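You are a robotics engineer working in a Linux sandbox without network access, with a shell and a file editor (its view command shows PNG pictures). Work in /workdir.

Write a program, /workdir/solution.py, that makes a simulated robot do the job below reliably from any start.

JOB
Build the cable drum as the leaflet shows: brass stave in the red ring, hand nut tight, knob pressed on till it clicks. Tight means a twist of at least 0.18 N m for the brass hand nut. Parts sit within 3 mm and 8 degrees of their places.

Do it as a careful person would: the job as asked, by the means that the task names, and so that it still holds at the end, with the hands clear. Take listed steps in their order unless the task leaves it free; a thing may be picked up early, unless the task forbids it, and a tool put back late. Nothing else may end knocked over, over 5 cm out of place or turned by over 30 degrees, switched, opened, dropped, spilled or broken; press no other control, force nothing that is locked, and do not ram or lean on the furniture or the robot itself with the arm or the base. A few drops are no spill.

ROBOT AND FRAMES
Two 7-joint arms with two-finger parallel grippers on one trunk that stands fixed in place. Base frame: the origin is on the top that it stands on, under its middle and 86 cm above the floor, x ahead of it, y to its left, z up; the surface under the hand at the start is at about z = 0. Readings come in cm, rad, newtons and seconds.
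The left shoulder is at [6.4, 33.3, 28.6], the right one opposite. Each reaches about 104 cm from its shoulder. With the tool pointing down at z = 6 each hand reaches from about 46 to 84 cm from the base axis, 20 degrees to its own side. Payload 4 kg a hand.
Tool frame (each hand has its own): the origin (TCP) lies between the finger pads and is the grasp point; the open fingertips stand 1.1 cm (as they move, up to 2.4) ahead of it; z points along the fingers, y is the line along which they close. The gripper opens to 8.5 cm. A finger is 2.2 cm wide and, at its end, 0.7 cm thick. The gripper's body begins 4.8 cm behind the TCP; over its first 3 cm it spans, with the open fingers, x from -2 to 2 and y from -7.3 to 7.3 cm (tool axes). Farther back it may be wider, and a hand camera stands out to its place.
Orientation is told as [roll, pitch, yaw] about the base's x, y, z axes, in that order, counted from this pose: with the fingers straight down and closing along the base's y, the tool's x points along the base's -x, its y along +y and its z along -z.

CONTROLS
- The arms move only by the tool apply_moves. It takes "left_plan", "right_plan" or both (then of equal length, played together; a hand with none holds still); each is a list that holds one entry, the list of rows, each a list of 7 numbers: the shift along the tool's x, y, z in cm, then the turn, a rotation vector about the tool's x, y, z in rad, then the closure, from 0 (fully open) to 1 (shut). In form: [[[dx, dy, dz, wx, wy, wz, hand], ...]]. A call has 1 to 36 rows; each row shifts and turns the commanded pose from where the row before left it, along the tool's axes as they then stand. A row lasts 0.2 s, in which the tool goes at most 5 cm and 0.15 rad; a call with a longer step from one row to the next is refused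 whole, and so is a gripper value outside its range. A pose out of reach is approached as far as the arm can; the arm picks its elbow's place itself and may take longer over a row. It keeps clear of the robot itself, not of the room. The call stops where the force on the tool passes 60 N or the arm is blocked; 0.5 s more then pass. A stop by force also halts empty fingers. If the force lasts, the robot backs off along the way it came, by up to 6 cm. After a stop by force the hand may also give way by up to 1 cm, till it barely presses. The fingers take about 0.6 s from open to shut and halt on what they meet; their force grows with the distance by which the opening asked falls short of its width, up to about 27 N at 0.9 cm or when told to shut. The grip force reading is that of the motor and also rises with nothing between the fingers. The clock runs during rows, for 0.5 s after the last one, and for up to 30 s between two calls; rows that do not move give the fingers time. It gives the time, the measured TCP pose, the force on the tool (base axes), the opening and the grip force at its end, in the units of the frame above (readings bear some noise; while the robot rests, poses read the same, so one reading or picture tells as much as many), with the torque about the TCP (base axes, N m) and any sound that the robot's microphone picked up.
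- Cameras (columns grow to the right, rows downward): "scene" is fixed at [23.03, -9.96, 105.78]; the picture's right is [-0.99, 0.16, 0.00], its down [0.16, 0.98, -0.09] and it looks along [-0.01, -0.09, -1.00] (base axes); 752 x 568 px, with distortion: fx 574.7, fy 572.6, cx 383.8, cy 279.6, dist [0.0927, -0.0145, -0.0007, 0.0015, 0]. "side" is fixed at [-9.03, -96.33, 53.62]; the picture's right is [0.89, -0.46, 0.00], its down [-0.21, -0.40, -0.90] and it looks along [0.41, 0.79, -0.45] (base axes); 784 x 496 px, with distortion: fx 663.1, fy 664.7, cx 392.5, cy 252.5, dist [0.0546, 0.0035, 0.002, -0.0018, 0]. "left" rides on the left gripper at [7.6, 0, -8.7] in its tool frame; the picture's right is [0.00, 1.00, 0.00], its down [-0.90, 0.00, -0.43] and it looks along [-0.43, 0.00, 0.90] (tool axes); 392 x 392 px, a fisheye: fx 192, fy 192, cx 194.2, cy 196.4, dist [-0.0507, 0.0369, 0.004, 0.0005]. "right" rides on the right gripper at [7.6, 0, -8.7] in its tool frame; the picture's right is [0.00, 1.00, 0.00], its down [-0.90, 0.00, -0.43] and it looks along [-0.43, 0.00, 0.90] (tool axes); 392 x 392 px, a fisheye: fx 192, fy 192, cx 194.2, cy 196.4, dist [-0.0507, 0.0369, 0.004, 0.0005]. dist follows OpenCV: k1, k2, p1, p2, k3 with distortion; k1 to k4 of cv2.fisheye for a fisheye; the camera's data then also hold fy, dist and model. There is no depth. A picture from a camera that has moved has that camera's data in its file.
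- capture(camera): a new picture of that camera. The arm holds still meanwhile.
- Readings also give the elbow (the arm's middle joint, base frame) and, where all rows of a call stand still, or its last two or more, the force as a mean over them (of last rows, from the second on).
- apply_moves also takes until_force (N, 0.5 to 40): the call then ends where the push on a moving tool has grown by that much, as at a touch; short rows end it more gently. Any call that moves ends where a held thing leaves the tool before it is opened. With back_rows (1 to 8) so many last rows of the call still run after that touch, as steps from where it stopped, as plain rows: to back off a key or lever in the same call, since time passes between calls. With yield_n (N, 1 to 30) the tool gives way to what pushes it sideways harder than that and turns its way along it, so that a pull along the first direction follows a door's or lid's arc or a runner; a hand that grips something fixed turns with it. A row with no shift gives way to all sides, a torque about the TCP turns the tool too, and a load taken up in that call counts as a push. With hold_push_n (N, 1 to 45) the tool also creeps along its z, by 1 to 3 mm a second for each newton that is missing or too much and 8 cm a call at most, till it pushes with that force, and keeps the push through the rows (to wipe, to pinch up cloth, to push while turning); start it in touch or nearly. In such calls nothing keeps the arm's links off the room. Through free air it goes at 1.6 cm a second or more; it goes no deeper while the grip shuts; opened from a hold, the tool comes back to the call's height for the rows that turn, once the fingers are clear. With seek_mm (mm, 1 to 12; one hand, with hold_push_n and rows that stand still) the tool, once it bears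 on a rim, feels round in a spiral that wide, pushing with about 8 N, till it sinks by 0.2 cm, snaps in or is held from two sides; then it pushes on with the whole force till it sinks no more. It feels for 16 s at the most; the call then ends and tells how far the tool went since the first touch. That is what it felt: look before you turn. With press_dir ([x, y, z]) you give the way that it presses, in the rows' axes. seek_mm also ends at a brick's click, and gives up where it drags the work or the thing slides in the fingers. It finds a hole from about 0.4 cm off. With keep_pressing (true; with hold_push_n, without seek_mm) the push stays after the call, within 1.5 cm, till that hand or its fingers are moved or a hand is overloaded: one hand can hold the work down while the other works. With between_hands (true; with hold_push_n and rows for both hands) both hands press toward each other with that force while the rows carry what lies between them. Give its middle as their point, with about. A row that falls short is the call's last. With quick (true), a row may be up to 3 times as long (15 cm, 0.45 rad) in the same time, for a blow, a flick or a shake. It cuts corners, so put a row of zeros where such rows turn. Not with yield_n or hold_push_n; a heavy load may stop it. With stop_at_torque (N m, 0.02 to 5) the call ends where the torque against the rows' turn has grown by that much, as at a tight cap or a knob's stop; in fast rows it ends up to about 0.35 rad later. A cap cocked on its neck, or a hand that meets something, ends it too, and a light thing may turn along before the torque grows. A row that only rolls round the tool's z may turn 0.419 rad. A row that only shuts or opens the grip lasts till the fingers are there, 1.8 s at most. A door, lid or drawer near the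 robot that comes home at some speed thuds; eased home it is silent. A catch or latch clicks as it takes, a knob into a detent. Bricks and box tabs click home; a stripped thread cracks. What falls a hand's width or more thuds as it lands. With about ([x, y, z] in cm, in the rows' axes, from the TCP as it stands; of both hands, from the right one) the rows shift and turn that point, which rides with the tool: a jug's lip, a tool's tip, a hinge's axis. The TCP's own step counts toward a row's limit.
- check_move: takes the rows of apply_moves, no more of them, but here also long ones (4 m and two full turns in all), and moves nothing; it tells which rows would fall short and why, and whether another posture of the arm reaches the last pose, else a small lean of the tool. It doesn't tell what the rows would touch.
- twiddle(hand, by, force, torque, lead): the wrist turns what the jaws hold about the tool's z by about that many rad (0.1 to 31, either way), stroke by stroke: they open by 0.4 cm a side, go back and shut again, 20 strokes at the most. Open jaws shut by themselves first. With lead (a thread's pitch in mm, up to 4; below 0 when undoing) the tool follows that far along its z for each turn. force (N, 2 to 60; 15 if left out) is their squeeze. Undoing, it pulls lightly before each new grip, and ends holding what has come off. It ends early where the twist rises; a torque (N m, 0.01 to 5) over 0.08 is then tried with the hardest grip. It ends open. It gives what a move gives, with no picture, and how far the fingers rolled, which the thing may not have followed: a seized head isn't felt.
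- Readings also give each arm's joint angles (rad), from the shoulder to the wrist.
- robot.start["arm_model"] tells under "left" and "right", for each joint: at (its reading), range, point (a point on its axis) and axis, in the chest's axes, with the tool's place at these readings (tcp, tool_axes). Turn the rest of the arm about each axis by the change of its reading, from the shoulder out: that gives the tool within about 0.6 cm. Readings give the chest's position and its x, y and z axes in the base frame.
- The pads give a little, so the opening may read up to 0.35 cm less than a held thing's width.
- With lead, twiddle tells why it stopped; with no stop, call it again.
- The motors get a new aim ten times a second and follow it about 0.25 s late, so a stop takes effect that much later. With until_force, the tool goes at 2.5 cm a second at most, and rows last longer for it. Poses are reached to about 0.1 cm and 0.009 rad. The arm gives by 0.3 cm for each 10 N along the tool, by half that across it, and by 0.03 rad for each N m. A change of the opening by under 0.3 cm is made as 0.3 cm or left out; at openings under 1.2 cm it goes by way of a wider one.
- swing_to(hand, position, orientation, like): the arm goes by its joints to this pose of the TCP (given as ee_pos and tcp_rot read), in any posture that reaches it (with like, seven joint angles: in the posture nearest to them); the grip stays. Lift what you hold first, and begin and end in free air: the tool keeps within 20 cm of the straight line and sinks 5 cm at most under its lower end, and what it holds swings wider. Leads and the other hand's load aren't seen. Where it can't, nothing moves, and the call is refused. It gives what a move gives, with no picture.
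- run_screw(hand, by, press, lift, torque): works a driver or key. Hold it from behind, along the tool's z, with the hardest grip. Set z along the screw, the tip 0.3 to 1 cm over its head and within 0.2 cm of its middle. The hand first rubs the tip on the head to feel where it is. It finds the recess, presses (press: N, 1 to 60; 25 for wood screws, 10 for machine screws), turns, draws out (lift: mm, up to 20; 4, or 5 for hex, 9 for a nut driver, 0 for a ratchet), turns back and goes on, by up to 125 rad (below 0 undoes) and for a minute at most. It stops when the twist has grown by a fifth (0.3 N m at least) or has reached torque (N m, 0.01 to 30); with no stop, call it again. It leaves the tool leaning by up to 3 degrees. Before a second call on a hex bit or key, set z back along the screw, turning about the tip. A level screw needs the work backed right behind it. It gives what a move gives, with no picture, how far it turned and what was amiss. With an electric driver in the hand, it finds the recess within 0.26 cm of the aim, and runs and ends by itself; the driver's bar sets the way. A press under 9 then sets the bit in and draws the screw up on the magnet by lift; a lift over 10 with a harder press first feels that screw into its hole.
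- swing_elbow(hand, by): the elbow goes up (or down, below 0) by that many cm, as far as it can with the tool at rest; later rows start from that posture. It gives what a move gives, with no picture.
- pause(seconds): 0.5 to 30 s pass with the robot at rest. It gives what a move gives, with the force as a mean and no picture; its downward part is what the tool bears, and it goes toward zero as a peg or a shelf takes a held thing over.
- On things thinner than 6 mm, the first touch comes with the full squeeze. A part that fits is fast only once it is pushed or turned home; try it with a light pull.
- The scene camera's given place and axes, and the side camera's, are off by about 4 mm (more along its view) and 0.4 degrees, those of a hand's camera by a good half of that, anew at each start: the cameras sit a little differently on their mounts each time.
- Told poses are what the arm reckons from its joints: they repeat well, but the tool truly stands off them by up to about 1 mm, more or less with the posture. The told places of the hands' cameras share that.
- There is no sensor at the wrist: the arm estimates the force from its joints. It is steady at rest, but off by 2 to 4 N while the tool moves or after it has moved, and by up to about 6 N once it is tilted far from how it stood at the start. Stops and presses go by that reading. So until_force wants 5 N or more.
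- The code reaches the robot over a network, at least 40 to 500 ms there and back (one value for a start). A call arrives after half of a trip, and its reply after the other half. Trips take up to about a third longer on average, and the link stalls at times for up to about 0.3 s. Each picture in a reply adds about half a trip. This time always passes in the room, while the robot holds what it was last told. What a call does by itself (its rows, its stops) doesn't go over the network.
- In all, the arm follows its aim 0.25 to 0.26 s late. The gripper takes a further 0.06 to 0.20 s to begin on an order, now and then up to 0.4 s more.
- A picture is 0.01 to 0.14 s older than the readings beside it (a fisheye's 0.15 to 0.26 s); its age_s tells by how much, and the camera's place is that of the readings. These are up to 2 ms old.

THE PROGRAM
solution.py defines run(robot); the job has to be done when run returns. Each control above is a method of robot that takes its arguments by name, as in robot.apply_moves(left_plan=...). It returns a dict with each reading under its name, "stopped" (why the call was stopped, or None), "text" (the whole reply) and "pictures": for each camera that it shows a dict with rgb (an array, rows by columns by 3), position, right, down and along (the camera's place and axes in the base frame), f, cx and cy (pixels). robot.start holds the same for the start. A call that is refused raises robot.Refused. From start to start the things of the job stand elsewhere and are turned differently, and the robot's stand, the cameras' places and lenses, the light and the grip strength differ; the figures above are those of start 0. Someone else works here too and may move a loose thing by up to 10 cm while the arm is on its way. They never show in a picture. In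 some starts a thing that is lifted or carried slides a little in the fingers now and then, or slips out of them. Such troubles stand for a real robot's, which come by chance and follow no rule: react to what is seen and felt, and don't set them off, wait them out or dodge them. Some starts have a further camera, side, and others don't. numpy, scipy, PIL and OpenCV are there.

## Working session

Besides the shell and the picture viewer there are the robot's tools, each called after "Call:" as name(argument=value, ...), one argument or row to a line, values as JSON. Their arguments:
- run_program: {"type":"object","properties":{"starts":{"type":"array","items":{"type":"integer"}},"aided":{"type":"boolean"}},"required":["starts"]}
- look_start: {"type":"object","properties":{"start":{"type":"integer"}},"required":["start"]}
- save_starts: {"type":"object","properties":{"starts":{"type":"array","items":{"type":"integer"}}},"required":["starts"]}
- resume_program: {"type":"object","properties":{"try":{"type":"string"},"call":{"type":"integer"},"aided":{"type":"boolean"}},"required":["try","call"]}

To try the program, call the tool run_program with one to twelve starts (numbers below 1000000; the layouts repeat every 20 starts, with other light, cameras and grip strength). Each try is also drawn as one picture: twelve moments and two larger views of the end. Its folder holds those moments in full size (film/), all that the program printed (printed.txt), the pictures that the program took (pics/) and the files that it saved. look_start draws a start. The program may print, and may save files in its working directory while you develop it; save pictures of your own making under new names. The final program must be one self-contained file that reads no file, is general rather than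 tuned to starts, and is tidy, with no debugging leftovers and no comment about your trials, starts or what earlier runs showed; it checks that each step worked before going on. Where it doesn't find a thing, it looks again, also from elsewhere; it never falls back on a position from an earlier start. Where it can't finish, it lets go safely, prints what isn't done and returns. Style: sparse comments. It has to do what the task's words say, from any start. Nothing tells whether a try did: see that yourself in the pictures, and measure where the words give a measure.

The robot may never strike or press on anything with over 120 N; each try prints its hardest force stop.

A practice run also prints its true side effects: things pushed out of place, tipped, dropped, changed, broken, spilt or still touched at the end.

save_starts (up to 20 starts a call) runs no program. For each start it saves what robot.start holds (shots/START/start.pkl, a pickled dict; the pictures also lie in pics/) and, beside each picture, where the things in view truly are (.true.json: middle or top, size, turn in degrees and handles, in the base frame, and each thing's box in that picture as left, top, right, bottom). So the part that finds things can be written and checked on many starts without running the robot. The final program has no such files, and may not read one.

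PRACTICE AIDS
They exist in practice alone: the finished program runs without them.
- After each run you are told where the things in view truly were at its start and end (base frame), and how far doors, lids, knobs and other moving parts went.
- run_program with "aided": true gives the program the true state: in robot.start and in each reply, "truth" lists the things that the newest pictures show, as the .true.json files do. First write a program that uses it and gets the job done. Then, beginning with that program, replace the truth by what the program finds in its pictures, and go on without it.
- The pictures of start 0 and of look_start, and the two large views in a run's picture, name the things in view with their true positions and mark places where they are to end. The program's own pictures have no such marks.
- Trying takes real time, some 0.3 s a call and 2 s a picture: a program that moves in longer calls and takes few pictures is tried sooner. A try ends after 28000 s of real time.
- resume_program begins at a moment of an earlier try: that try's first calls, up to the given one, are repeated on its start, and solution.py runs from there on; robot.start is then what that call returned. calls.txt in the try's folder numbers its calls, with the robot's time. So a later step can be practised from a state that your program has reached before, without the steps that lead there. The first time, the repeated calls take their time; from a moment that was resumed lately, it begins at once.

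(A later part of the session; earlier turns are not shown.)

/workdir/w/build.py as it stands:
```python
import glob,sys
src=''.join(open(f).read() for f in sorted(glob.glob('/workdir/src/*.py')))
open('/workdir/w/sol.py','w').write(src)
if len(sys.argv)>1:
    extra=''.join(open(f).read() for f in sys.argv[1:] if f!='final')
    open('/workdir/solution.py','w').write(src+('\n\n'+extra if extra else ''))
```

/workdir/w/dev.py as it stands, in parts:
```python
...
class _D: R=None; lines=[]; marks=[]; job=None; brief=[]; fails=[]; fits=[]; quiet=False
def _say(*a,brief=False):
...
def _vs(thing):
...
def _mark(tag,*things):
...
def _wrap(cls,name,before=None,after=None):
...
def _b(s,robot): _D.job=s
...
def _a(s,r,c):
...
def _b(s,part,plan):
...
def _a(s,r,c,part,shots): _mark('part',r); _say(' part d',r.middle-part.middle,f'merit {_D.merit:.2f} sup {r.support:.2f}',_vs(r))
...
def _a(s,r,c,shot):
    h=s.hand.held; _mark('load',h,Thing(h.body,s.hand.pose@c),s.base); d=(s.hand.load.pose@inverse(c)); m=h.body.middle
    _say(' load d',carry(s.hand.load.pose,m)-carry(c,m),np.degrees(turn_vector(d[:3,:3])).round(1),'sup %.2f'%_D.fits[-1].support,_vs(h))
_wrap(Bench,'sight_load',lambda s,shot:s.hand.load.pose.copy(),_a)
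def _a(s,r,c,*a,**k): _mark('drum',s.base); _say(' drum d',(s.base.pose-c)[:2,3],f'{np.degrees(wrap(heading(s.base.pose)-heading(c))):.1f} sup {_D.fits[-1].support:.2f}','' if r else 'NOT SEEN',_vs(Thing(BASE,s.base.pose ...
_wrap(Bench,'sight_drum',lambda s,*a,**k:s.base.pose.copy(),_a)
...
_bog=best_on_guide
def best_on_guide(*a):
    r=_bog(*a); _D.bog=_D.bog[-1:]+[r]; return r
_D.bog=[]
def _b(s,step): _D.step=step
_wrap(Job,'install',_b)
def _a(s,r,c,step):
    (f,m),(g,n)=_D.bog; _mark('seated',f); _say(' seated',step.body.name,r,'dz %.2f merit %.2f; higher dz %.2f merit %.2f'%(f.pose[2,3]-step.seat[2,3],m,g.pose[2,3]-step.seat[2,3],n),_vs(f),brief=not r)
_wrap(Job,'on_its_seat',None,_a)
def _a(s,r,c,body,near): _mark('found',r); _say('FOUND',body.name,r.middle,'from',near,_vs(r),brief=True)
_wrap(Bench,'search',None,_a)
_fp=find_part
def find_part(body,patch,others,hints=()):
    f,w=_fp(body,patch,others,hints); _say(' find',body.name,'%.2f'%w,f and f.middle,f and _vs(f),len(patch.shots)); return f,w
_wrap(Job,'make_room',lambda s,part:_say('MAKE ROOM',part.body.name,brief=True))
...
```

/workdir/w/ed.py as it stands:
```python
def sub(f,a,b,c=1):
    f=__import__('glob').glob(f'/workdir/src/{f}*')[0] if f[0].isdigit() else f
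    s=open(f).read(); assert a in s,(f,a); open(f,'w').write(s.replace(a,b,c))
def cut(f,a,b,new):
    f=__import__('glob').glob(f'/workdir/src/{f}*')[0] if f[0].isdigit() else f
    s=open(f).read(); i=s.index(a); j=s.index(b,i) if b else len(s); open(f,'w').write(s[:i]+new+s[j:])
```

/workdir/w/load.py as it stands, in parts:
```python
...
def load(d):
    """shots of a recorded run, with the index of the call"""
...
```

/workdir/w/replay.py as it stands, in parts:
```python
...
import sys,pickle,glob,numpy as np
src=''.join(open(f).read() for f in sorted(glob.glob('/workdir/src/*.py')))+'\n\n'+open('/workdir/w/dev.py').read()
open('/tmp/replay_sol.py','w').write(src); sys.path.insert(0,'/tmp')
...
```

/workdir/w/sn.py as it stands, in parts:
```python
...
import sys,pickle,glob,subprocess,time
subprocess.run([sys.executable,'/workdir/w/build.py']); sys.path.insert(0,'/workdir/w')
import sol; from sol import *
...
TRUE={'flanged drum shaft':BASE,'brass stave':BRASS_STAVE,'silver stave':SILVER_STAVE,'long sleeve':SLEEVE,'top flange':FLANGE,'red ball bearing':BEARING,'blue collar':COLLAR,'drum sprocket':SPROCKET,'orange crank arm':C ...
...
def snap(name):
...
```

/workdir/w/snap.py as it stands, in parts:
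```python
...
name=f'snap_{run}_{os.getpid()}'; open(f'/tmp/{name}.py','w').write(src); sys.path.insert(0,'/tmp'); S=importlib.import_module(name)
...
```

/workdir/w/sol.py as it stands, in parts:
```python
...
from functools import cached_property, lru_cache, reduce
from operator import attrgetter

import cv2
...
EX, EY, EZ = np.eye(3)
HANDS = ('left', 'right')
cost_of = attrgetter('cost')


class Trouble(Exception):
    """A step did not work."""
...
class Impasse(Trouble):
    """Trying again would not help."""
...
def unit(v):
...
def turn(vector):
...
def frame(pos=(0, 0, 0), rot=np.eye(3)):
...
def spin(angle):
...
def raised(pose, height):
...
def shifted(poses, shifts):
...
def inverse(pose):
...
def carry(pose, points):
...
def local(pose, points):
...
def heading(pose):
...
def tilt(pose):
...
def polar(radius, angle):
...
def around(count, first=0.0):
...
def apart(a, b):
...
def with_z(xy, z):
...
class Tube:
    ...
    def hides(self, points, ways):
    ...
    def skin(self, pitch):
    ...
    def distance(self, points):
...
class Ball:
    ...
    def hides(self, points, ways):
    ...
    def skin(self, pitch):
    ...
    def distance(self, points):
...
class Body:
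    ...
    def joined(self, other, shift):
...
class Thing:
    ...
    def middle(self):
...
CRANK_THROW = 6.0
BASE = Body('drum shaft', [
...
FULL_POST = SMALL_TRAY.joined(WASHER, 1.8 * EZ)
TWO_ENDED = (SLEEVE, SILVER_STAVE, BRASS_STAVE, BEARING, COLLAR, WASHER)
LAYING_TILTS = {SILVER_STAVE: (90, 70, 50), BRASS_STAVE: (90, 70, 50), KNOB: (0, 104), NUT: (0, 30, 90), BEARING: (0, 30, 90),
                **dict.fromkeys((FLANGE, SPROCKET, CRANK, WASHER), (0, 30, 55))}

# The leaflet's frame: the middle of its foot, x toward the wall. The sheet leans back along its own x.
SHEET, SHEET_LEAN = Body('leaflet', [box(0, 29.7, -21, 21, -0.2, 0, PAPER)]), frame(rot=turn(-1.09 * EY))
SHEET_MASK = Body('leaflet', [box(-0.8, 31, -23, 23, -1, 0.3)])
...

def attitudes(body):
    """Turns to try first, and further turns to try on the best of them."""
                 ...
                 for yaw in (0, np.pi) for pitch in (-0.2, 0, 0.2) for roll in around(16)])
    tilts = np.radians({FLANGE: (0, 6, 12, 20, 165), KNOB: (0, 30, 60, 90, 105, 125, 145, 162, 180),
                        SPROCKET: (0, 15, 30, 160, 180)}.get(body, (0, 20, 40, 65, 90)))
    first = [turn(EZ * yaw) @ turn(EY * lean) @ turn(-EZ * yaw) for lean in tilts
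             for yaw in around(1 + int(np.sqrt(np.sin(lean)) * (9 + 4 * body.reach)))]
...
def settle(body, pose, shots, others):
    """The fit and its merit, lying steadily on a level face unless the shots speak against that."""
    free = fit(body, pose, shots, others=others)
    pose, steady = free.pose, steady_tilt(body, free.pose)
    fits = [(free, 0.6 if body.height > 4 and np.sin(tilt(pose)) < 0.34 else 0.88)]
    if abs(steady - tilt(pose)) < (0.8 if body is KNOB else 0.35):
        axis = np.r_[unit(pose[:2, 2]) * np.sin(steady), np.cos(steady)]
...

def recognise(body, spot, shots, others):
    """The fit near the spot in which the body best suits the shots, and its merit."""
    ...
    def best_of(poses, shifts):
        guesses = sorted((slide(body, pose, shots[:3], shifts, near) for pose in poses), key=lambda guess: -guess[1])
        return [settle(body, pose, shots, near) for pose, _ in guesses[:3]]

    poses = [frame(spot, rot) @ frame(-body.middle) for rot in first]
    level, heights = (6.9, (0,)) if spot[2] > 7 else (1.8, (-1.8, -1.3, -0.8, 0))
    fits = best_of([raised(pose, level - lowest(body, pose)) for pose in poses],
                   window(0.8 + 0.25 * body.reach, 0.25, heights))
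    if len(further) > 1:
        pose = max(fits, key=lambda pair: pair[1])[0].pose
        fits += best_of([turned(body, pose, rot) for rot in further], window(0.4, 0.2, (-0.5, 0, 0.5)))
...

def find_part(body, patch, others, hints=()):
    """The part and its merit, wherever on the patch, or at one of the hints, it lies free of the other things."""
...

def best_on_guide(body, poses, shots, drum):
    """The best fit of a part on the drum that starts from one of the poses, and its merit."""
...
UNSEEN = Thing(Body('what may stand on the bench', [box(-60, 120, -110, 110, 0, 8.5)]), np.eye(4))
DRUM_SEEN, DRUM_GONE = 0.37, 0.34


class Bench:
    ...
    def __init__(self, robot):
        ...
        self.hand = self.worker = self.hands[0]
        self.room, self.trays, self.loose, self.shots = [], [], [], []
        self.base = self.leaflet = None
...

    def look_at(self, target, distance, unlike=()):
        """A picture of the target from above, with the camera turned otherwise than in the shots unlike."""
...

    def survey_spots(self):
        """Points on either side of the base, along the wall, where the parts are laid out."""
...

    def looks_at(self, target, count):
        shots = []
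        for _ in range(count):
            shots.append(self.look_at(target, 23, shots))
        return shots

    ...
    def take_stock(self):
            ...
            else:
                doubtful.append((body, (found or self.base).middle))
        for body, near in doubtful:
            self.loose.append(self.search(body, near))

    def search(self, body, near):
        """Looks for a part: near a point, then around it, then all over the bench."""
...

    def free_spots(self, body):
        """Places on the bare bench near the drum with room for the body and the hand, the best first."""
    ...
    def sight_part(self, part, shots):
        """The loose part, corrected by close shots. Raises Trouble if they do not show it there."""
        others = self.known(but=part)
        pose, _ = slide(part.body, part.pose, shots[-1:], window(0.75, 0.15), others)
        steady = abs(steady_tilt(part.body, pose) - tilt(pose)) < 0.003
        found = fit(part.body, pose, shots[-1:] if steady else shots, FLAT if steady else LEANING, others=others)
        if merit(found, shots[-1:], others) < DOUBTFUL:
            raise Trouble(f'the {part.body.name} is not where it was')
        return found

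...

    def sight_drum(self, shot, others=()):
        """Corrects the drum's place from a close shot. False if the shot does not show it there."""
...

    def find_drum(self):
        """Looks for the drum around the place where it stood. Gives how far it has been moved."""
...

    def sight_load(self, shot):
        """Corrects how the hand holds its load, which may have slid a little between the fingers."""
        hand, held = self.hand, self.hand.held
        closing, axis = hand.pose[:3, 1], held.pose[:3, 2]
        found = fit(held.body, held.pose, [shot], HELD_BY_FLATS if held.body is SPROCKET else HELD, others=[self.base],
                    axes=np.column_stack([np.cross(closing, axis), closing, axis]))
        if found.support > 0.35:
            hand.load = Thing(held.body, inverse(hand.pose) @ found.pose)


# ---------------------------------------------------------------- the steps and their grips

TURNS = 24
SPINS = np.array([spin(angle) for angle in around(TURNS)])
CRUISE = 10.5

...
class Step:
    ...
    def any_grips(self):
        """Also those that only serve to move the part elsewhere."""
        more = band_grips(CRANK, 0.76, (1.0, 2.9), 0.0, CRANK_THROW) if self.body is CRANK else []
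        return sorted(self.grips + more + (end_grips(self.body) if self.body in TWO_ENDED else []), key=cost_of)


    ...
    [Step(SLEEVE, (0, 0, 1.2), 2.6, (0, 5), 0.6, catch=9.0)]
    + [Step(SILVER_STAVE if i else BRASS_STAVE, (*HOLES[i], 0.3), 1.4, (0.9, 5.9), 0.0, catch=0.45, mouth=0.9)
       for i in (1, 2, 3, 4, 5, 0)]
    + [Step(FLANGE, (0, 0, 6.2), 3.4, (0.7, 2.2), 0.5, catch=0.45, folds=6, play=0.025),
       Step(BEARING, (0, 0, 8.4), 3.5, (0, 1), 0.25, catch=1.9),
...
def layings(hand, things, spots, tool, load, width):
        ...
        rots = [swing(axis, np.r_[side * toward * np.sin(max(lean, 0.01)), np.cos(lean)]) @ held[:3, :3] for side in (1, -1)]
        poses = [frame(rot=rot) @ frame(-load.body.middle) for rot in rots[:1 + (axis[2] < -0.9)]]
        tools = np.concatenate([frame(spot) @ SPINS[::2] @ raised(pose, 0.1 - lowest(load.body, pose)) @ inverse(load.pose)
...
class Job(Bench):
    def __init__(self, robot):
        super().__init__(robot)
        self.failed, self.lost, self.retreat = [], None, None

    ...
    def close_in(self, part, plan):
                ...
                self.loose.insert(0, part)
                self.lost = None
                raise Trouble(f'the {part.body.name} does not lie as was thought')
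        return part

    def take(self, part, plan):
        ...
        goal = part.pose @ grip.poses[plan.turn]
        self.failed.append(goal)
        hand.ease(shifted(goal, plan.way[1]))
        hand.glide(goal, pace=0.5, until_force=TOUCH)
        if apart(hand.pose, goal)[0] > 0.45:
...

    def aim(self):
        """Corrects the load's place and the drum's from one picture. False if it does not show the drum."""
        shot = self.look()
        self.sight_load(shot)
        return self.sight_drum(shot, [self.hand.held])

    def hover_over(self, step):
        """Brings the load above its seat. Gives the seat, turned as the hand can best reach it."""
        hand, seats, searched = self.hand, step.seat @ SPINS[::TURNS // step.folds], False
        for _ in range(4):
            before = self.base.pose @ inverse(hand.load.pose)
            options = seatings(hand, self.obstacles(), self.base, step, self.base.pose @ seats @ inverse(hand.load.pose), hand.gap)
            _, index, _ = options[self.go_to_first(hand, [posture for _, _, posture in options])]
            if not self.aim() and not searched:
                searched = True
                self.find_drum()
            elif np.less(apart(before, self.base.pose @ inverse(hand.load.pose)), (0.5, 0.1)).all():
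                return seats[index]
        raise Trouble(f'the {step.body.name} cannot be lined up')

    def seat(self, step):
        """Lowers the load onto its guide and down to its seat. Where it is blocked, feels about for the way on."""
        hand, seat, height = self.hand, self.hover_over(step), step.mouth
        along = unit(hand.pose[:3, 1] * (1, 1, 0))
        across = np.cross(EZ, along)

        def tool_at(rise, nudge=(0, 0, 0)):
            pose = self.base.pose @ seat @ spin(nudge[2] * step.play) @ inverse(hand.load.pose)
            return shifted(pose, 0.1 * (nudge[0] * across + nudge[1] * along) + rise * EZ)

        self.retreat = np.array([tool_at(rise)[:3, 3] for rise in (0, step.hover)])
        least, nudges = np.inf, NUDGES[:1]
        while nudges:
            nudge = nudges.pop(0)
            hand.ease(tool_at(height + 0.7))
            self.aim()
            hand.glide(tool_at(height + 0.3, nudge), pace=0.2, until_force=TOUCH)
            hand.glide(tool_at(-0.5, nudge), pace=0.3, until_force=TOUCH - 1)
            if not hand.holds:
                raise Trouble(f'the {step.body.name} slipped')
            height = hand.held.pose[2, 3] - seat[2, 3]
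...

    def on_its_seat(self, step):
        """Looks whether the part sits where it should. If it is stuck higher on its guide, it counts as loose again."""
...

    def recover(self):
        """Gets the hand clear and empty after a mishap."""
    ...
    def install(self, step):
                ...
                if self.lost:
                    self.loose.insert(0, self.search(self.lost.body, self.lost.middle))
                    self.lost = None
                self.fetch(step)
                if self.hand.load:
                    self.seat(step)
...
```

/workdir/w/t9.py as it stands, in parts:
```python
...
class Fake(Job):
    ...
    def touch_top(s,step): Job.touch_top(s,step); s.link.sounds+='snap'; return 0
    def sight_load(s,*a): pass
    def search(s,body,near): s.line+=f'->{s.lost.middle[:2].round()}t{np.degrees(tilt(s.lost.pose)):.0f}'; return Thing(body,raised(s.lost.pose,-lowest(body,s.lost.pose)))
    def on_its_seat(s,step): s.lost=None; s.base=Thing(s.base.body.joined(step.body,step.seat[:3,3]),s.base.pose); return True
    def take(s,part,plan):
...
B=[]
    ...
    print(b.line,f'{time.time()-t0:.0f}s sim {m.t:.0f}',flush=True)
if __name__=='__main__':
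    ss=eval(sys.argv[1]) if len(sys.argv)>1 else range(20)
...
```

```bash
cd /workdir; export OMP_NUM_THREADS=1; PYTHONPATH=w python3 - <<'E'
from ed import *
# recognition
sub('40',"""    tilts = np.radians({FLANGE: (0, 6, 12, 20, 165), KNOB: (0, 30, 60, 90, 105, 125, 145, 162, 180),
                        SPROCKET: (0, 15, 30, 160, 180)}.get(body, (0, 20, 40, 65, 90)))
""","""    tilts = np.radians(TRIAL_TILTS.get(body, (0, 55, 75, 90) if body.height > 4 else (0, 20, 40, 65, 90)))
""")
sub('40','''def attitudes(body):''','''TRIAL_TILTS = {FLANGE: (0, 6, 12, 20), KNOB: (0, 30, 60, 90, 105, 125, 145, 162, 180), SPROCKET: (0, 15, 30, 160, 180)}


def attitudes(body):''')
sub('40',"""    free = fit(body, pose, shots, others=others)
    pose, steady = free.pose, steady_tilt(body, free.pose)
    fits = [(free, 0.6 if body.height > 4 and np.sin(tilt(pose)) < 0.34 else 0.88)]
""","""    free = fit(body, pose, shots, FREE, (4, 3, 3, 2, 2, 1.5, 1.5), others)
    pose, steady = free.pose, steady_tilt(body, free.pose)
    fits = [(free, 0.6 if body.height > 4 and np.sin(tilt(pose)) < 0.6 else 0.9)]
""")
# grips
sub('80',"""        more = band_grips(CRANK, 0.76, (1.0, 2.9), 0.0, CRANK_THROW) if self.body is CRANK else []
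        return sorted(self.grips + more + (end_grips(self.body) if self.body in TWO_ENDED else []), key=cost_of)
""","""        more = end_grips(self.body) if self.body in TWO_ENDED else []
        if self.body is CRANK:
            more += band_grips(CRANK, 0.76, (1.0, 2.9), 0.0, CRANK_THROW)
        if self.body in STAVES:
            more += band_grips(self.body, 0.64, (5.95, 6.8), 1.2, extra=1.0)
        return sorted(self.grips + more, key=cost_of)
""")
sub('80',"rots[:1 + (axis[2] < -0.9)]","rots[:1 + (abs(axis[2]) > 0.9 and abs(tilt(held) - lean) > 0.5)]")
sub('20',"TWO_ENDED = (SLEEVE, SILVER_STAVE, BRASS_STAVE, BEARING, COLLAR, WASHER)","STAVES = (SILVER_STAVE, BRASS_STAVE)\nTWO_ENDED = (*STAVES, SLEEVE, BEARING, COLLAR, WASHER)")
cut('20',"LAYING_TILTS","\n# The leaflet","""LAYING_TILTS = {KNOB: (0, 104), **dict.fromkeys(STAVES, (90, 70, 50)), **dict.fromkeys((NUT, BEARING), (0, 30, 90)),
                **dict.fromkeys((FLANGE, SPROCKET, CRANK, WASHER), (0, 30, 55))}
""")
E
cat > w/m1.py <<'E'
# random resting places of a dropped part: can it be taken?
import subprocess,sys; subprocess.run([sys.executable,'w/build.py'])
from t9 import *
import sol
def rest(body,pose,things):
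    best=None
    for p in np.radians(np.arange(-30,31,3)):
        ax=np.cross(EZ,pose[:3,2]) if tilt(pose)>.5 else pose[:3,1]; mid=carry(pose,body.middle); P=frame(mid,turn(unit(ax)*p))@frame(-mid)@pose
        pts=carry(P,np.vstack([body.hull,body.skin[0]])[::2]); zs=np.arange(0,2.6,.05)-pts[:,2].min()
        ok=clearance(things,pts[None]+zs[:,None,None]*EZ,0.,floor=-9)>0
        if not ok[-1]: return None
        z=zs[len(ok)-np.argmin(ok[::-1])] if not ok.all() else zs[0]
        if best is None or z<best[0]-1e-6: best=z,raised(P,z),p
    return best[1] if abs(best[2])<.5 else None
def scene(k,name):
    rng=np.random.default_rng(k); s=k%20; m,b=setup(s); b.__class__=Fake; B.append(b); b.line=''; m.r['stopped']=None
    n=int(rng.integers(1,7)) if name=='stave' else [x.body.name for x in STEPS].index(name)
    for st in STEPS[:n]:
        b.loose.remove([t for t in b.loose if t.body is st.body][0]); b.on_its_seat(st)
    st=STEPS[n]; src=[t for t in b.loose if t.body is st.body][0]; b.loose.remove(src)
    while True:
        u=max(rng.uniform(-1,1.1),0); at=src.middle*(1-u)+carry(b.base.pose@st.seat,np.zeros(3))*u+rng.normal(0,4.5,3); at[2]=0
        tl=np.radians({KNOB:104,SLEEVE:90,COLLAR:90*rng.integers(2),NUT:rng.choice([0,90,180])}.get(st.body,90 if st.body.height>4 else 0))
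        pose=frame(at)@spin(rng.uniform(0,6.3))@frame(rot=turn(EY*tl))@frame(-st.body.middle)
        pose=rest(st.body,pose,b.known()+b.room)
        if pose is not None: break
    part=Thing(st.body,pose); b.loose.insert(0,part); return m,b,st,part
def one(k):
    m,b,st,part=scene(k,sys.argv[1]); t0=time.time(); res='-'
    if plan_to_seat(b.hand,b.around_part(part),b.base,st,part,[]): res='seat'
    else:
        spots=b.free_spots(st.body)
        for h in (b.worker,b.other(b.worker)):
            p=plan_to_move(h,b.around_part(part,h),b.base,part,spots,[])
            if p: res=f'move{p.grip.width:.1f}'+'*'*(h is not b.worker); break
        else:
            if hasattr(sol,'plan_to_push') and any(plan_to_push(h,b.around_part(part,h),part,spots,[]) for h in b.hands): res='push'
    r=np.hypot(*(part.middle-b.base.middle)[:2])
    if res in('-','push'): print(k,res,'r %.1f z %.1f tilt %.0f'%(r,part.middle[2],np.degrees(tilt(part.pose))),'n',STEPS.index(st),[t.body.name[:9] for t in b.known()+b.room if t is not part and t.distance(carry(part.pose,part.body.hull)).min()<1.5],'%.0fs'%(time.time()-t0),flush=True)
    return res
if __name__=='__main__':
    import collections
    with Pool(2) as p: print(collections.Counter(p.map(one,eval(sys.argv[2]),1)))
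E
pkill -f "snap.py 013 22"; sleep 1; cat /tmp/s?.log; time python3 w/m1.py stave "range(60)"
```

```text
27 end at 318: asked swing_to
33 end at 236: asked apply_moves
24 end at 158: asked swing_to
36 end at 150: asked apply_moves
Still running in the background as job /tmp/bash_jobs.1000/70dfa47f8b83 (pid 7043).
```

```bash
cd /workdir; cat /tmp/bash_jobs.1000/70dfa47f8b83/stdout; ps aux | grep python3 | grep -v grep | cut -c1-60,150-260; cat /tmp/s?.log; ls snaps
```

```text
27 end at 318: asked swing_to
33 end at 236: asked apply_moves
24 end at 158: asked swing_to
36 end at 150: asked apply_moves
agent     7050  0.0  2.1 460884 89396 ?        Sl   23:42   1.py stave range(60)
agent     7052 66.6  6.9 592980 285212 ?       R    23:42   1.py stave range(60)
agent     7053 67.8  7.1 599092 291228 ?       R    23:42   1.py stave range(60)
27 end at 318: asked swing_to
35 end at 427: asked apply_moves
26 end at 321: asked apply_moves
Stopped: neither hand can take the knob. Not done: knob.
25 end at 533: asked apply_moves
33 end at 236: asked apply_moves
24 end at 158: asked swing_to
36 end at 150: asked apply_moves
013_24_158.pkl
013_25_533.pkl
013_26_321.pkl
013_27_289.pkl
013_27_318.pkl
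013_33_236.pkl
013_35_107.pkl
013_35_427.pkl
013_36_150.pkl
013_36_66.pkl
close.pkl
```

```bash
cd /workdir; export OMP_NUM_THREADS=1; PYTHONPATH=w python3 - <<'E'
from ed import *
cut('70',"    def look_at(","    def survey_spots",'''    def look_at(self, target, distance, unlike=(), slant=0.0):
        """A picture of the target from above, with the camera turned otherwise than in the shots unlike."""
        views = [self.hand.viewpoints(target, distance * scale) for scale in (1, 1.25)]
        goals = np.concatenate([poses for poses, _ in views])
        costs = np.concatenate([2 * leans + 0.8 * i for i, (_, leans) in enumerate(views)])
        for shot in unlike:
            costs += 3 * np.maximum(goals[:, :3, 0] @ shot.carrier[:3, 0] + 0.2, 0)
        if slant:
            eyes = (goals @ self.hand.mount.pose)[:, :3, 3]
            costs += 7 * np.maximum(slant - np.arccos(unit(eyes - target)[:, 2]), 0) + 4 * self.base.hides(eyes, target + EZ)
        options = self.hand.options(self.obstacles() + [UNSEEN], goals, costs, self.hand.balls, 2.0)
        self.go_to_first(self.hand, [posture for _, _, posture in options])
        return self.look()

''')
sub('70','''    def looks_at(self, target, count):
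        shots = []
        for _ in range(count):
            shots.append(self.look_at(target, 23, shots))
''','''    def looks_at(self, target, count, slant=0.0):
        shots = []
        for _ in range(count):
            shots.append(self.look_at(target, 23, shots, slant))
''')
sub('70',"""                doubtful.append((body, (found or self.base).middle))
        for body, near in doubtful:
            self.loose.append(self.search(body, near))
""","""                doubtful.append(found or Thing(body, self.base.pose))
        for part in doubtful:
            self.loose.append(self.search(part))
""")
cut('70',"    def search(","    def free_spots",'''    def search(self, lost, origin=None):
        """Looks for a part: below where it was lost, then around there, then all over the bench.

        It may have fallen back into the pose origin.
        """
        body, near, shots = lost.body, lost.middle * (1, 1, 0) + EZ, []
        rings = [near + with_z(polar(radius, around(count)), 0) for radius, count in ((11, 4), (28, 8))]
        at_drum = np.vstack([with_z(polar(3.5, around(6)), 8 if self.covered else 2), with_z(polar(8, around(12)), 1)])
        hints = [near]
        for spots, enough in zip(([near] * 2, rings[0], self.survey_spots(), rings[1], self.survey_spots()),
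                                 (PLAUSIBLE, PLAUSIBLE, PLAUSIBLE, 0.19, 0.16)):
            for spot in spots:
                if -56 < local(self.leaflet, spot)[0] < 2:
                    with suppress(Unreachable):
                        beside = [shot for shot in shots if np.hypot(*(shot.eye - spot)[:2]) < 14]
                        shots.append(self.look_at(spot, 23, beside, SLANT * (len(shots) < 2)))
            found, worth = find_part(body, self.patch(shots, 6), self.known(), hints, origin)
            if found and 0.1 < worth < SURE:
                with suppress(Unreachable):
                    shots += self.looks_at(found.middle, 2, SLANT)
                found, worth = find_part(body, self.patch(shots, 6), self.known(), [found.middle], origin)
            if worth > enough:
                return found
            hints = [near, *carry(self.base.pose, at_drum)]
        raise Impasse(f'the {body.name} is not in sight')

''')
sub('70',"DRUM_SEEN, DRUM_GONE = 0.37, 0.34\n","DRUM_SEEN, DRUM_GONE = 0.37, 0.34\nSLANT = 0.5\n")
cut('70',"        others = self.known(but=part)\n        pose, _","            raise Trouble(f'the {part.body.name} is not where",'''        others = self.known(but=part)
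        steady = abs(steady_tilt(part.body, part.pose) - tilt(part.pose)) < 0.003
        fits = [fit(part.body, pose, shots[-1:] if steady else shots, FLAT if steady else LEANING, others=others)
                for pose in (part.pose, slide(part.body, part.pose, shots[-1:], window(0.75, 0.15), others)[0])]
        found, worth = max(((found, merit(found, shots[-1:], others)) for found in fits), key=merit_of)
        if worth < DOUBTFUL:
''')
cut('70',"    def sight_drum(","    def find_drum",'''    def drum_in_view(self, shot, others=()):
        return shot.shows(carry(self.base.pose, with_z(polar(6, around(16)), 1.2)), others).mean() > 0.6

    def sight_drum(self, shot, others=()):
        """Corrects the drum's place from a close shot. False if the shot does not show it there."""
        body, others = self.base.body, list(others) + self.loose
        turns = (0, -0.17, 0.17) if self.drum_in_view(shot, others) and not self.covered else ()
        slack = FLAT if turns else UNTURNED
        found = fit(body, self.base.pose, [shot], slack, others=others)
        rivals = [self.base.pose @ spin(angle) for angle in turns[1:]]
        if found.support < 0.45:
            rivals.append(slide(body, self.base.pose, [shot], window(1.6, 0.2), others)[0])
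        for pose in rivals:
            moved = fit(body, pose, [shot], slack, (4, 3, 2, 1.5), others)
            found = moved if moved.support > found.support + 0.07 else found
        if found.support > DRUM_SEEN:
            self.base = found
        return found.support > DRUM_SEEN

    def drum_is_gone(self, shot):
        """Whether a shot that has the drum's place well in view shows no drum there."""
        return (self.drum_in_view(shot) and np.linalg.norm(self.base.middle - shot.eye) < 38
                and fit(self.base.body, self.base.pose, [shot], UNTURNED, others=self.loose).support < DRUM_GONE)

''')
sub('70',"""        turns = (0, -0.17, 0.17) if self.drum_in_view(shot, others) and not self.covered else ()
        slack = FLAT if turns else UNTURNED
        found = fit(body, self.base.pose, [shot], slack, others=others)
        rivals = [self.base.pose @ spin(angle) for angle in turns[1:]]
""","""        slack = FLAT if self.drum_in_view(shot, others) and not self.covered else UNTURNED
        found = fit(body, self.base.pose, [shot], slack, others=others)
        rivals = [self.base.pose @ spin(angle) for angle in (-0.17, 0.17) if slack is FLAT]
""")
cut('70',"    def sight_load(",None,'''    def sight_load(self, shot):
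        """Corrects how the hand holds its load, which may have slid between the fingers. Gives how well it shows."""
        hand, held = self.hand, self.hand.held
        closing, axis = hand.pose[:3, 1], held.pose[:3, 2]
        across = np.cross(closing, axis)
        starts = held.pose, slide(held.body, held.pose, [shot], np.outer(np.arange(-0.6, 0.65, 0.1), across), [self.base])[0]
        found, slid = (fit(held.body, pose, [shot], HELD_BY_FLATS if held.body is SPROCKET else HELD, others=[self.base],
                           axes=np.column_stack([across, closing, axis])) for pose in starts)
        found = slid if slid.support > found.support + 0.07 else found
        if found.support > 0.35:
            hand.load = Thing(held.body, inverse(hand.pose) @ found.pose)
        return found.support


''')
sub('10',"from operator import attrgetter\n","from operator import attrgetter, itemgetter\n")
sub('10',"cost_of = attrgetter('cost')\n","cost_of, merit_of = attrgetter('cost'), itemgetter(1)\n")
for f in ('40','70'):
    import glob,re
    p=glob.glob(f'/workdir/src/{f}*')[0]; s=open(p).read()
    s=re.sub(r'key=lambda (pair|guess|g): \1\[1\]','key=merit_of',s); s=re.sub(r'key=lambda (pair|guess|g): -\1\[1\]','key=merit_of, reverse=True',s); open(p,'w').write(s)
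cut('40',"def find_part(","def best_on_guide",'''def find_part(body, patch, others, hints=(), origin=None):
    """The part and its merit: anywhere on the patch, at one of the hints or in the pose origin, free of the others."""
    masked = [thing for thing in others if thing.body not in (SMALL_TRAY, STAVE_TRAY)]
    spots, scores = patch.spots(*TELLTALES[body], masked)
    leads = [*zip(spots[:10], scores / max(scores[0], 0.02)), *((hint, 1.0) for hint in hints)]
    best = None, 0.0
    for spot, share in ([] if origin is None else [(carry(origin, body.middle), None)]) + leads:
        shots = best_views(patch.shots, spot, TELLTALES[body][1], others)
        if shots and (share is None or share > 0.25):
            found, worth = recognise(body, spot, shots, others) if share else settle(body, origin, shots, others)
            worth *= (share or 1.0) ** 0.3 * bare_around(found, shots, masked) ** 1.5
            best = max(best, (found, worth), key=merit_of)
        if best[1] > SURE:
            break
    return best


''')
E
grep -n "merit_of" src/* | wc -l; cat /tmp/bash_jobs.1000/70dfa47f8b83/stdout
```

```text
13
27 end at 318: asked swing_to
33 end at 236: asked apply_moves
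24 end at 158: asked swing_to
36 end at 150: asked apply_moves
```

```bash
cd /workdir; export OMP_NUM_THREADS=1; PYTHONPATH=w python3 - <<'E'
from ed import *
cut('40',"def find_part(","def best_on_guide",'''def find_part(body, patch, others, hints=(), origins=()):
    """The part and its merit, free of the others: on the patch, at one of the hints, or as one of the origins lay."""
    masked = [thing for thing in others if thing.body not in (SMALL_TRAY, STAVE_TRAY)]
    spots, scores = patch.spots(*TELLTALES[body], masked)
    leads = [(origin.middle, 1.0) for origin in origins] + [*zip(spots[:10], scores / max(scores[0], 0.02))]
    best = None, 0.0
    for spot, share in leads + [(hint, 1.0) for hint in hints]:
        shots = best_views(patch.shots, spot, TELLTALES[body][1], others)
        if shots and share > 0.25:
            found, worth = recognise(body, spot, shots, others, origins)
            worth *= share ** 0.3 * bare_around(found, shots, masked) ** 1.5
            best = max(best, (found, worth), key=merit_of)
        if best[1] > SURE:
            break
    return best


''')
sub('40',"def recognise(body, spot, shots, others):","def recognise(body, spot, shots, others, origins):")
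sub('40',"""    if len(further) > 1:
        pose = max(fits""","""    for origin in origins:
        if np.hypot(*(origin.middle - spot)[:2]) < 2:
            found = fit(body, slide(body, origin.pose, shots, window(0.45, 0.15), near)[0], shots, FLAT, others=near)
            fits.append((found, merit(found, shots, near)))
    if len(further) > 1:
        pose = max(fits""")
sub('70','''    def search(self, lost, origin=None):
        """Looks for a part: below where it was lost, then around there, then all over the bench.

        It may have fallen back into the pose origin.
        """''','''    def search(self, lost):
        """Looks for a part: below where it was lost, then around there, then all over the bench."""''')
sub('70',"        hints = [near]\n","        hints, origins = [near], [part for part in self.taken[-1:] if part.body is body]\n")
sub('70',"hints, origin)","hints, origins)"); sub('70',"[found.middle], origin)","[found.middle], origins)")
sub('70',"self.room, self.trays, self.loose, self.shots = [], [], [], []","self.room, self.trays, self.loose, self.taken, self.shots = [], [], [], [], []")
sub('90',"        self.failed.append(goal)\n","        self.failed.append(goal)\n        self.taken.append(part)\n")
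sub('90',"self.search(self.lost.body, self.lost.middle)","self.search(self.lost)")
sub('90',"self.failed, self.lost, self.retreat = [], None, None","self.seated, self.failed, self.lost, self.retreat = [], [], None, None")
cut('90',"    def aim(","    def on_its_seat",'''    def aim(self):
        """Corrects the load's place and the drum's from one picture. Gives how well it shows each."""
        shot = self.look()
        return self.sight_load(shot), self.sight_drum(shot, [self.hand.held])

    def hover_over(self, step):
        """Brings the load above its seat. Gives the seat, turned as the hand can best reach it."""
        hand, seats, searched = self.hand, step.seat @ SPINS[::TURNS // step.folds], False
        for _ in range(4):
            before = self.base.pose @ inverse(hand.load.pose)
            options = seatings(hand, self.obstacles(), self.base, step, self.base.pose @ seats @ inverse(hand.load.pose), hand.gap)
            _, index, _ = options[self.go_to_first(hand, [posture for _, _, posture in options])]
            if not self.aim()[1] and not searched:
                searched = True
                self.find_drum()
            elif np.less(apart(before, self.base.pose @ inverse(hand.load.pose)), (0.5, 0.1)).all():
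                return seats[index]
        raise Trouble(f'the {step.body.name} cannot be lined up')

    def lower(self, step):
        """Lowers the load onto its guide and down to its seat, feeling about where it is blocked. False if it stays so."""
        hand, seat, height = self.hand, self.hover_over(step), step.mouth
        along = unit(hand.pose[:3, 1] * (1, 1, 0))
        across = np.cross(EZ, along)

        def tool_at(rise, nudge=(0, 0, 0)):
            pose = self.base.pose @ seat @ spin(nudge[2] * step.play) @ inverse(hand.load.pose)
            return shifted(pose, 0.1 * (nudge[0] * across + nudge[1] * along) + rise * EZ)

        self.retreat = np.array([tool_at(rise)[:3, 3] for rise in (0, step.hover)])
        least, nudges = np.inf, NUDGES[:1]
        while nudges:
            nudge = nudges.pop(0)
            hand.ease(tool_at(height + 0.7))
            if self.aim()[0] < 0.2 and least < np.inf:
                raise Trouble(f'the {step.body.name} has shifted in the fingers')
            hand.glide(tool_at(height + 0.3, nudge), pace=0.2, until_force=TOUCH)
            hand.glide(tool_at(-0.5, nudge), pace=0.3, until_force=TOUCH - 1)
            if not hand.holds:
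                raise Trouble(f'the {step.body.name} slipped')
            height = hand.held.pose[2, 3] - seat[2, 3]
            if height < step.catch:
                return True
            if height < least - 0.6:
                keyed = step.play and height < step.catch + 0.9
                least, nudges = height, [nudge for nudge in NUDGES if keyed or not nudge[2]][:20]
        return False

    def seat(self, step):
        if not self.lower(step):
            self.back_off()
            self.find_drum()
            if not self.lower(step):
                raise Trouble(f'the {step.body.name} does not go on')
        self.let_go()

    def drum_with(self, steps):
        return Thing(reduce(lambda body, step: body.joined(step.body, step.seat[:3, 3]), steps, BASE), self.base.pose)

''')
sub('90',"""                self.lost = None
                self.base = Thing(self.base.body.joined(body, step.seat[:3, 3]), self.base.pose)
""","""                self.seated.append(step)
                self.base, self.lost = self.drum_with(self.seated), None
""")
sub('90','''    def recover(self):''','''    def check_staves(self):
        """Before the flange covers them, puts back the staves that no longer stand in their holes."""
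        if any(part.body is FLANGE and self.base.distance(part.middle) < 2 for part in self.loose):
            return
        shots = self.looks_at(self.base.pose[:3, 3] + 4 * EZ, 2, SLANT)
        if not self.sight_drum(shots[-1]):
            self.find_drum()
            shots = self.looks_at(self.base.pose[:3, 3] + 4 * EZ, 2, SLANT)
        missing = [step for step in self.seated if step.body in STAVES and best_on_guide(
            step.body, [self.base.pose @ step.seat], shots, self.drum_with(set(self.seated) - {step}))[1] < 0.3]
        self.seated = [step for step in self.seated if step not in missing]
        self.base = self.drum_with(self.seated)
        for step in missing:
            self.lost = Thing(step.body, self.base.pose @ step.seat)
            self.install(step)

    def recover(self):''')
sub('90',"""                self.fetch(step)
                if self.hand.load:""","""                if step.body is FLANGE:
                    self.check_staves()
                self.fetch(step)
                if self.hand.load:""")
sub('80',"catch=0.45, mouth=0.9)","catch=0.6, mouth=0.9)")
sub('80',"0.5, catch=0.45, folds=6, play=0.025)","0.5, catch=0.55, folds=6, play=0.025)")
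E
cat /tmp/bash_jobs.1000/70dfa47f8b83/stdout /tmp/bash_jobs.1000/70dfa47f8b83/stderr; grep -h "down to" runs/012_*/dev.txt runs/013_*/dev.txt -B0 | wc -l; for n in "top" "silver" "crank"; do cat runs/01[23]_*/dev.txt | awk -v k=$n '/TAKE/{n=$3} /down to/&&n==k{s=$0; sub(/.*down to \[ */,"",s); sub(/\].*/,"",s); split(s,a," "); print a[3]}' | sort -n | awk -v k=$n '{h[sprintf("%.1f",$1)]++} END{printf k": "; for(x=-6;x<100;x++){y=sprintf("%.1f",x/10); if(h[y]) printf "%s:%d ",y,h[y]}; print ""}'; done
```

```text
27 end at 318: asked swing_to
33 end at 236: asked apply_moves
24 end at 158: asked swing_to
36 end at 150: asked apply_moves
943
top: -0.1:6 0.0:1 0.3:2 4.6:1 6.7:1 
silver: -0.2:1 -0.1:7 0.0:28 0.1:7 0.2:1 0.6:1 0.7:25 0.8:31 0.9:45 
crank: -0.5:1 -0.3:1 -0.1:5 0.0:2 0.2:1 0.5:1 0.7:5 0.8:1 1.1:1 
```

```bash
cd /workdir; export OMP_NUM_THREADS=1; kill -- -$(cat /tmp/bash_jobs.1000/70dfa47f8b83/pid); PYTHONPATH=w python3 - <<'E'
from ed import *
sub('80',"catch=0.6, mouth=0.9)","catch=0.5, mouth=0.9)")
sub('w/t9.py',"def on_its_seat(s,step): s.lost=None; s.base=Thing(s.base.body.joined(step.body,step.seat[:3,3]),s.base.pose); return True","def on_its_seat(s,step): s.lost=None; s.seated.append(step); s.base=s.drum_with(s.seated); return True\n    def check_staves(s): s.looks_at(s.base.pose[:3,3]+4*EZ,2,SLANT)")
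sub('w/t9.py',"def sight_load(s,*a): pass","def sight_load(s,*a): return 1")
sub('w/t9.py',"def search(s,body,near): s.line","def search(s,lost): body=lost.body; s.line")
sub('w/m1.py',"ok=clearance(things,pts[None]+zs[:,None,None]*EZ,0.,floor=-9)>0","ok=clearance(things,pts[None]+zs[:,None,None]*EZ,0.,limit=.1,floor=-9)>0")
sub('w/m1.py',"def rest(body,pose,things):\n","def rest(body,pose,things):\n    things=[t for t in things if t.distance(carry(pose,body.middle)+EZ)<body.reach+2]\n")
sub('w/m1.py',"    part=Thing(st.body,pose); b.loose.insert","    part=Thing(st.body,pose); b.t=time.time(); b.loose.insert")
E
python3 w/build.py; cd w; cat > /tmp/t.py <<'E'
import sys; sys.path.insert(0,'w'); sys.argv=['x','stave']
from m1 import *
import cProfile
t=time.time(); m,b,st,part=scene(1,'stave'); print(time.time()-t,part.middle,tilt(part.pose),flush=True)
t=time.time(); print(one(1),time.time()-t)
E
cd ..; timeout 200 python3 /tmp/t.py
```

```text
0.1970503330230713 [35.757 16.921  0.695] 1.5707963267948963
seat 31.119146585464478
```

```bash
cd /workdir; export OMP_NUM_THREADS=1; PYTHONPATH=w python3 - <<'E'
from ed import *
sub('40',"def recognise(body, spot, shots, others, origins):","def recognise(body, spot, shots, others, origins=()):")
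sub('w/dev.py',"def _a(s,r,c,body,near): _mark('found',r); _say('FOUND',body.name,r.middle,'from',near,_vs(r),brief=True)","def _a(s,r,c,lost): _mark('found',r); _say('FOUND',r.body.name,r.middle,'from',lost.middle,_vs(r),brief=True)")
sub('w/dev.py',"def find_part(body,patch,others,hints=()):\n    f,w=_fp(body,patch,others,hints)","def find_part(body,patch,others,*a):\n    f,w=_fp(body,patch,others,*a)")
sub('w/dev.py',"'sup %.2f'%_D.fits[-1].support,_vs(h))","'sup %.2f'%r,_vs(h))")
sub('w/dev.py',"sup {_D.fits[-1].support:.2f}','' if r else 'NOT SEEN'","sup {getattr(s.base,\"support\",0) if r else _D.fits[-1].support:.2f}','' if r else 'NOT SEEN'")
sub('w/dev.py',"    r=_bog(*a); _D.bog=_D.bog[-1:]+[r]; return r","    r=_bog(*a); _D.bog=_D.bog[-5:]+[r]; return r")
sub('w/dev.py',"(f,m),(g,n)=_D.bog;","(f,m),(g,n)=_D.bog[-2:];")
sub('w/dev.py',"def _b(s,step): _D.step=step\n_wrap(Job,'install',_b)","""def _b(s,step): _D.step=step
_wrap(Job,'install',_b); _wrap(Job,'lower',_b)
_wrap(Job,'check_staves',None,lambda s,r,c:_say(' staves',[round(float(x[1]),2) for x in _D.bog]))""")
E
cat > w/p7.py <<'E'
from p6 import *
def tst(name,body,near,n,origins=()):
    j,Z=snap(name); j.loose=[p for p in j.loose if not(p.body is body and np.linalg.norm((p.middle-near)[:2])<3)]; sh=list(j.by.values())[-n:]; t=time.time()
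    f,w=find_part(body,j.patch(sh,6),j.known(),[np.array(near,float)],origins); T=[(x['centre'],x['tilt']) for x in sh[-1].truth if TRUE.get(x['name']) is body and np.linalg.norm((np.subtract(x['centre'],near))[:2])<4]
    print(name,n,'%.2f'%w,f.middle,'t%.0f'%np.degrees(tilt(f.pose)),T,'%.0fs'%(time.time()-t),flush=True)
tst('013_24_158',SILVER_STAVE,(53.2,47.2,1),4,[Thing(SILVER_STAVE,frame((53.13,47.08,1.1)))]); tst('013_24_158',SILVER_STAVE,(53.2,47.2,1),4)
tst('013_35_107',SILVER_STAVE,(47.8,30.2,1),4); tst('013_27_318',BRASS_STAVE,(30.5,-7,1),4); tst('013_26_321',FLANGE,(43,24,1),2); tst('013_35_427',FLANGE,(53.9,27,1),4)
for name in('013_36_66','013_36_150'):
    j,Z=snap(name)
    if name.endswith('66'): continue
    sh=j.by[150]; print(np.degrees(heading(j.base.pose)),j.sight_drum(sh,[j.hand.held]),np.degrees(heading(j.base.pose)),j.base.support,[x['yaw'] for x in sh.truth if 'shaft' in x['name']])
    print([(c,j.drum_in_view(j.by[c])) for c in (67,70,73,80,84,88,150)])
E
python3 w/p7.py & (timeout 560 python3 w/b7.py 013 > /tmp/b7.log 2>&1; cat /tmp/b7.log); wait
```

```text
013_24_158 4 0.36 [53.13 47.03  4.37] t0 [([53.2, 47.0, 4.5], 0)] 2s
013_24_158 4 0.12 [73.77 42.65  0.7 ] t90 [([53.2, 47.0, 4.5], 0)] 9s
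013_35_107 4 0.21 [47.79 30.24  1.11] t75 [([47.8, 30.2, 1.3], 75)] 10s
013_27_318 4 0.19 [30.97 -6.99  1.9 ] t90 [([30.9, -7.0, 2.1], 84)] 6s
013_26_321 2 0.57 [42.96 24.56  1.85] t9 [([43.0, 24.5, 1.9], 8)] 2s
013_35_427 4 0.61 [53.93 26.98  2.07] t0 [([53.9, 27.0, 2.1], 0)] 4s
56.195397269161596 True 67.45850774397972 0.7363887587680441 [67.0]
[(67, np.False_), (70, np.False_), (73, np.False_), (80, np.False_), (84, np.True_), (88, np.True_), (150, np.True_)]
```

```bash
cd /workdir; export OMP_NUM_THREADS=1; PYTHONPATH=w python3 - <<'E'
from ed import *
cut('40',"        guesses = sorted((slide(body, pose, shots[:3]","\n    poses = [frame(spot",'''        plain, *guesses = (slide(body, pose, shots[:3], shifts, near) for pose in poses)
        return [settle(body, pose, shots, near) for pose, _ in [plain] + sorted(guesses, key=merit_of)[-3:]]
''')
sub('w/m1.py',"    if res in('-','push'): print(","    if 1: print(")
E
timeout 300 python3 w/p7.py | head -4; python3 w/build.py w/dev.py
nohup sh -c "python3 w/b7.py 012 013 > /tmp/b7.log 2>&1; python3 w/m1.py stave 'range(60)' > /tmp/m1_stave.log 2>&1; python3 w/m1.py knob 'range(40)' > /tmp/m1_knob.log 2>&1" > /dev/null 2>&1 &
```

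```text
013_24_158 4 0.36 [53.13 47.03  4.37] t0 [([53.2, 47.0, 4.5], 0)] 1s
013_24_158 4 0.12 [73.77 42.65  0.7 ] t90 [([53.2, 47.0, 4.5], 0)] 6s
013_35_107 4 0.21 [47.79 30.24  1.11] t75 [([47.8, 30.2, 1.3], 75)] 7s
013_27_318 4 0.19 [30.97 -6.99  1.9 ] t90 [([30.9, -7.0, 2.1], 84)] 5sTraceback (most recent call last):
  File "/workdir/w/p7.py", line 7, in <module>
    tst('013_35_107',SILVER_STAVE,(47.8,30.2,1),4); tst('013_27_318',BRASS_STAVE,(30.5,-7,1),4); tst('013_26_321',FLANGE,(43,24,1),2); tst('013_35_427',FLANGE,(53.9,27,1),4)
                                                                                                 ~~~^^^^^^^^^^^^^^^^^^^^^^^^^^^^^^^^^
  File "/workdir/w/p7.py", line 5, in tst
    print(name,n,'%.2f'%w,f.middle,'t%.0f'%np.degrees(tilt(f.pose)),T,'%.0fs'%(time.time()-t),flush=True)
    ~~~~~^^^^^^^^^^^^^^^^^^^^^^^^^^^^^^^^^^^^^^^^^^^^^^^^^^^^^^^^^^^^^^^^^^^^^^^^^^^^^^^^^^^^^^^^^^^^^^^^
BrokenPipeError: [Errno 32] Broken pipe
Exception ignored on flushing sys.stdout:
BrokenPipeError: [Errno 32] Broken pipe
```

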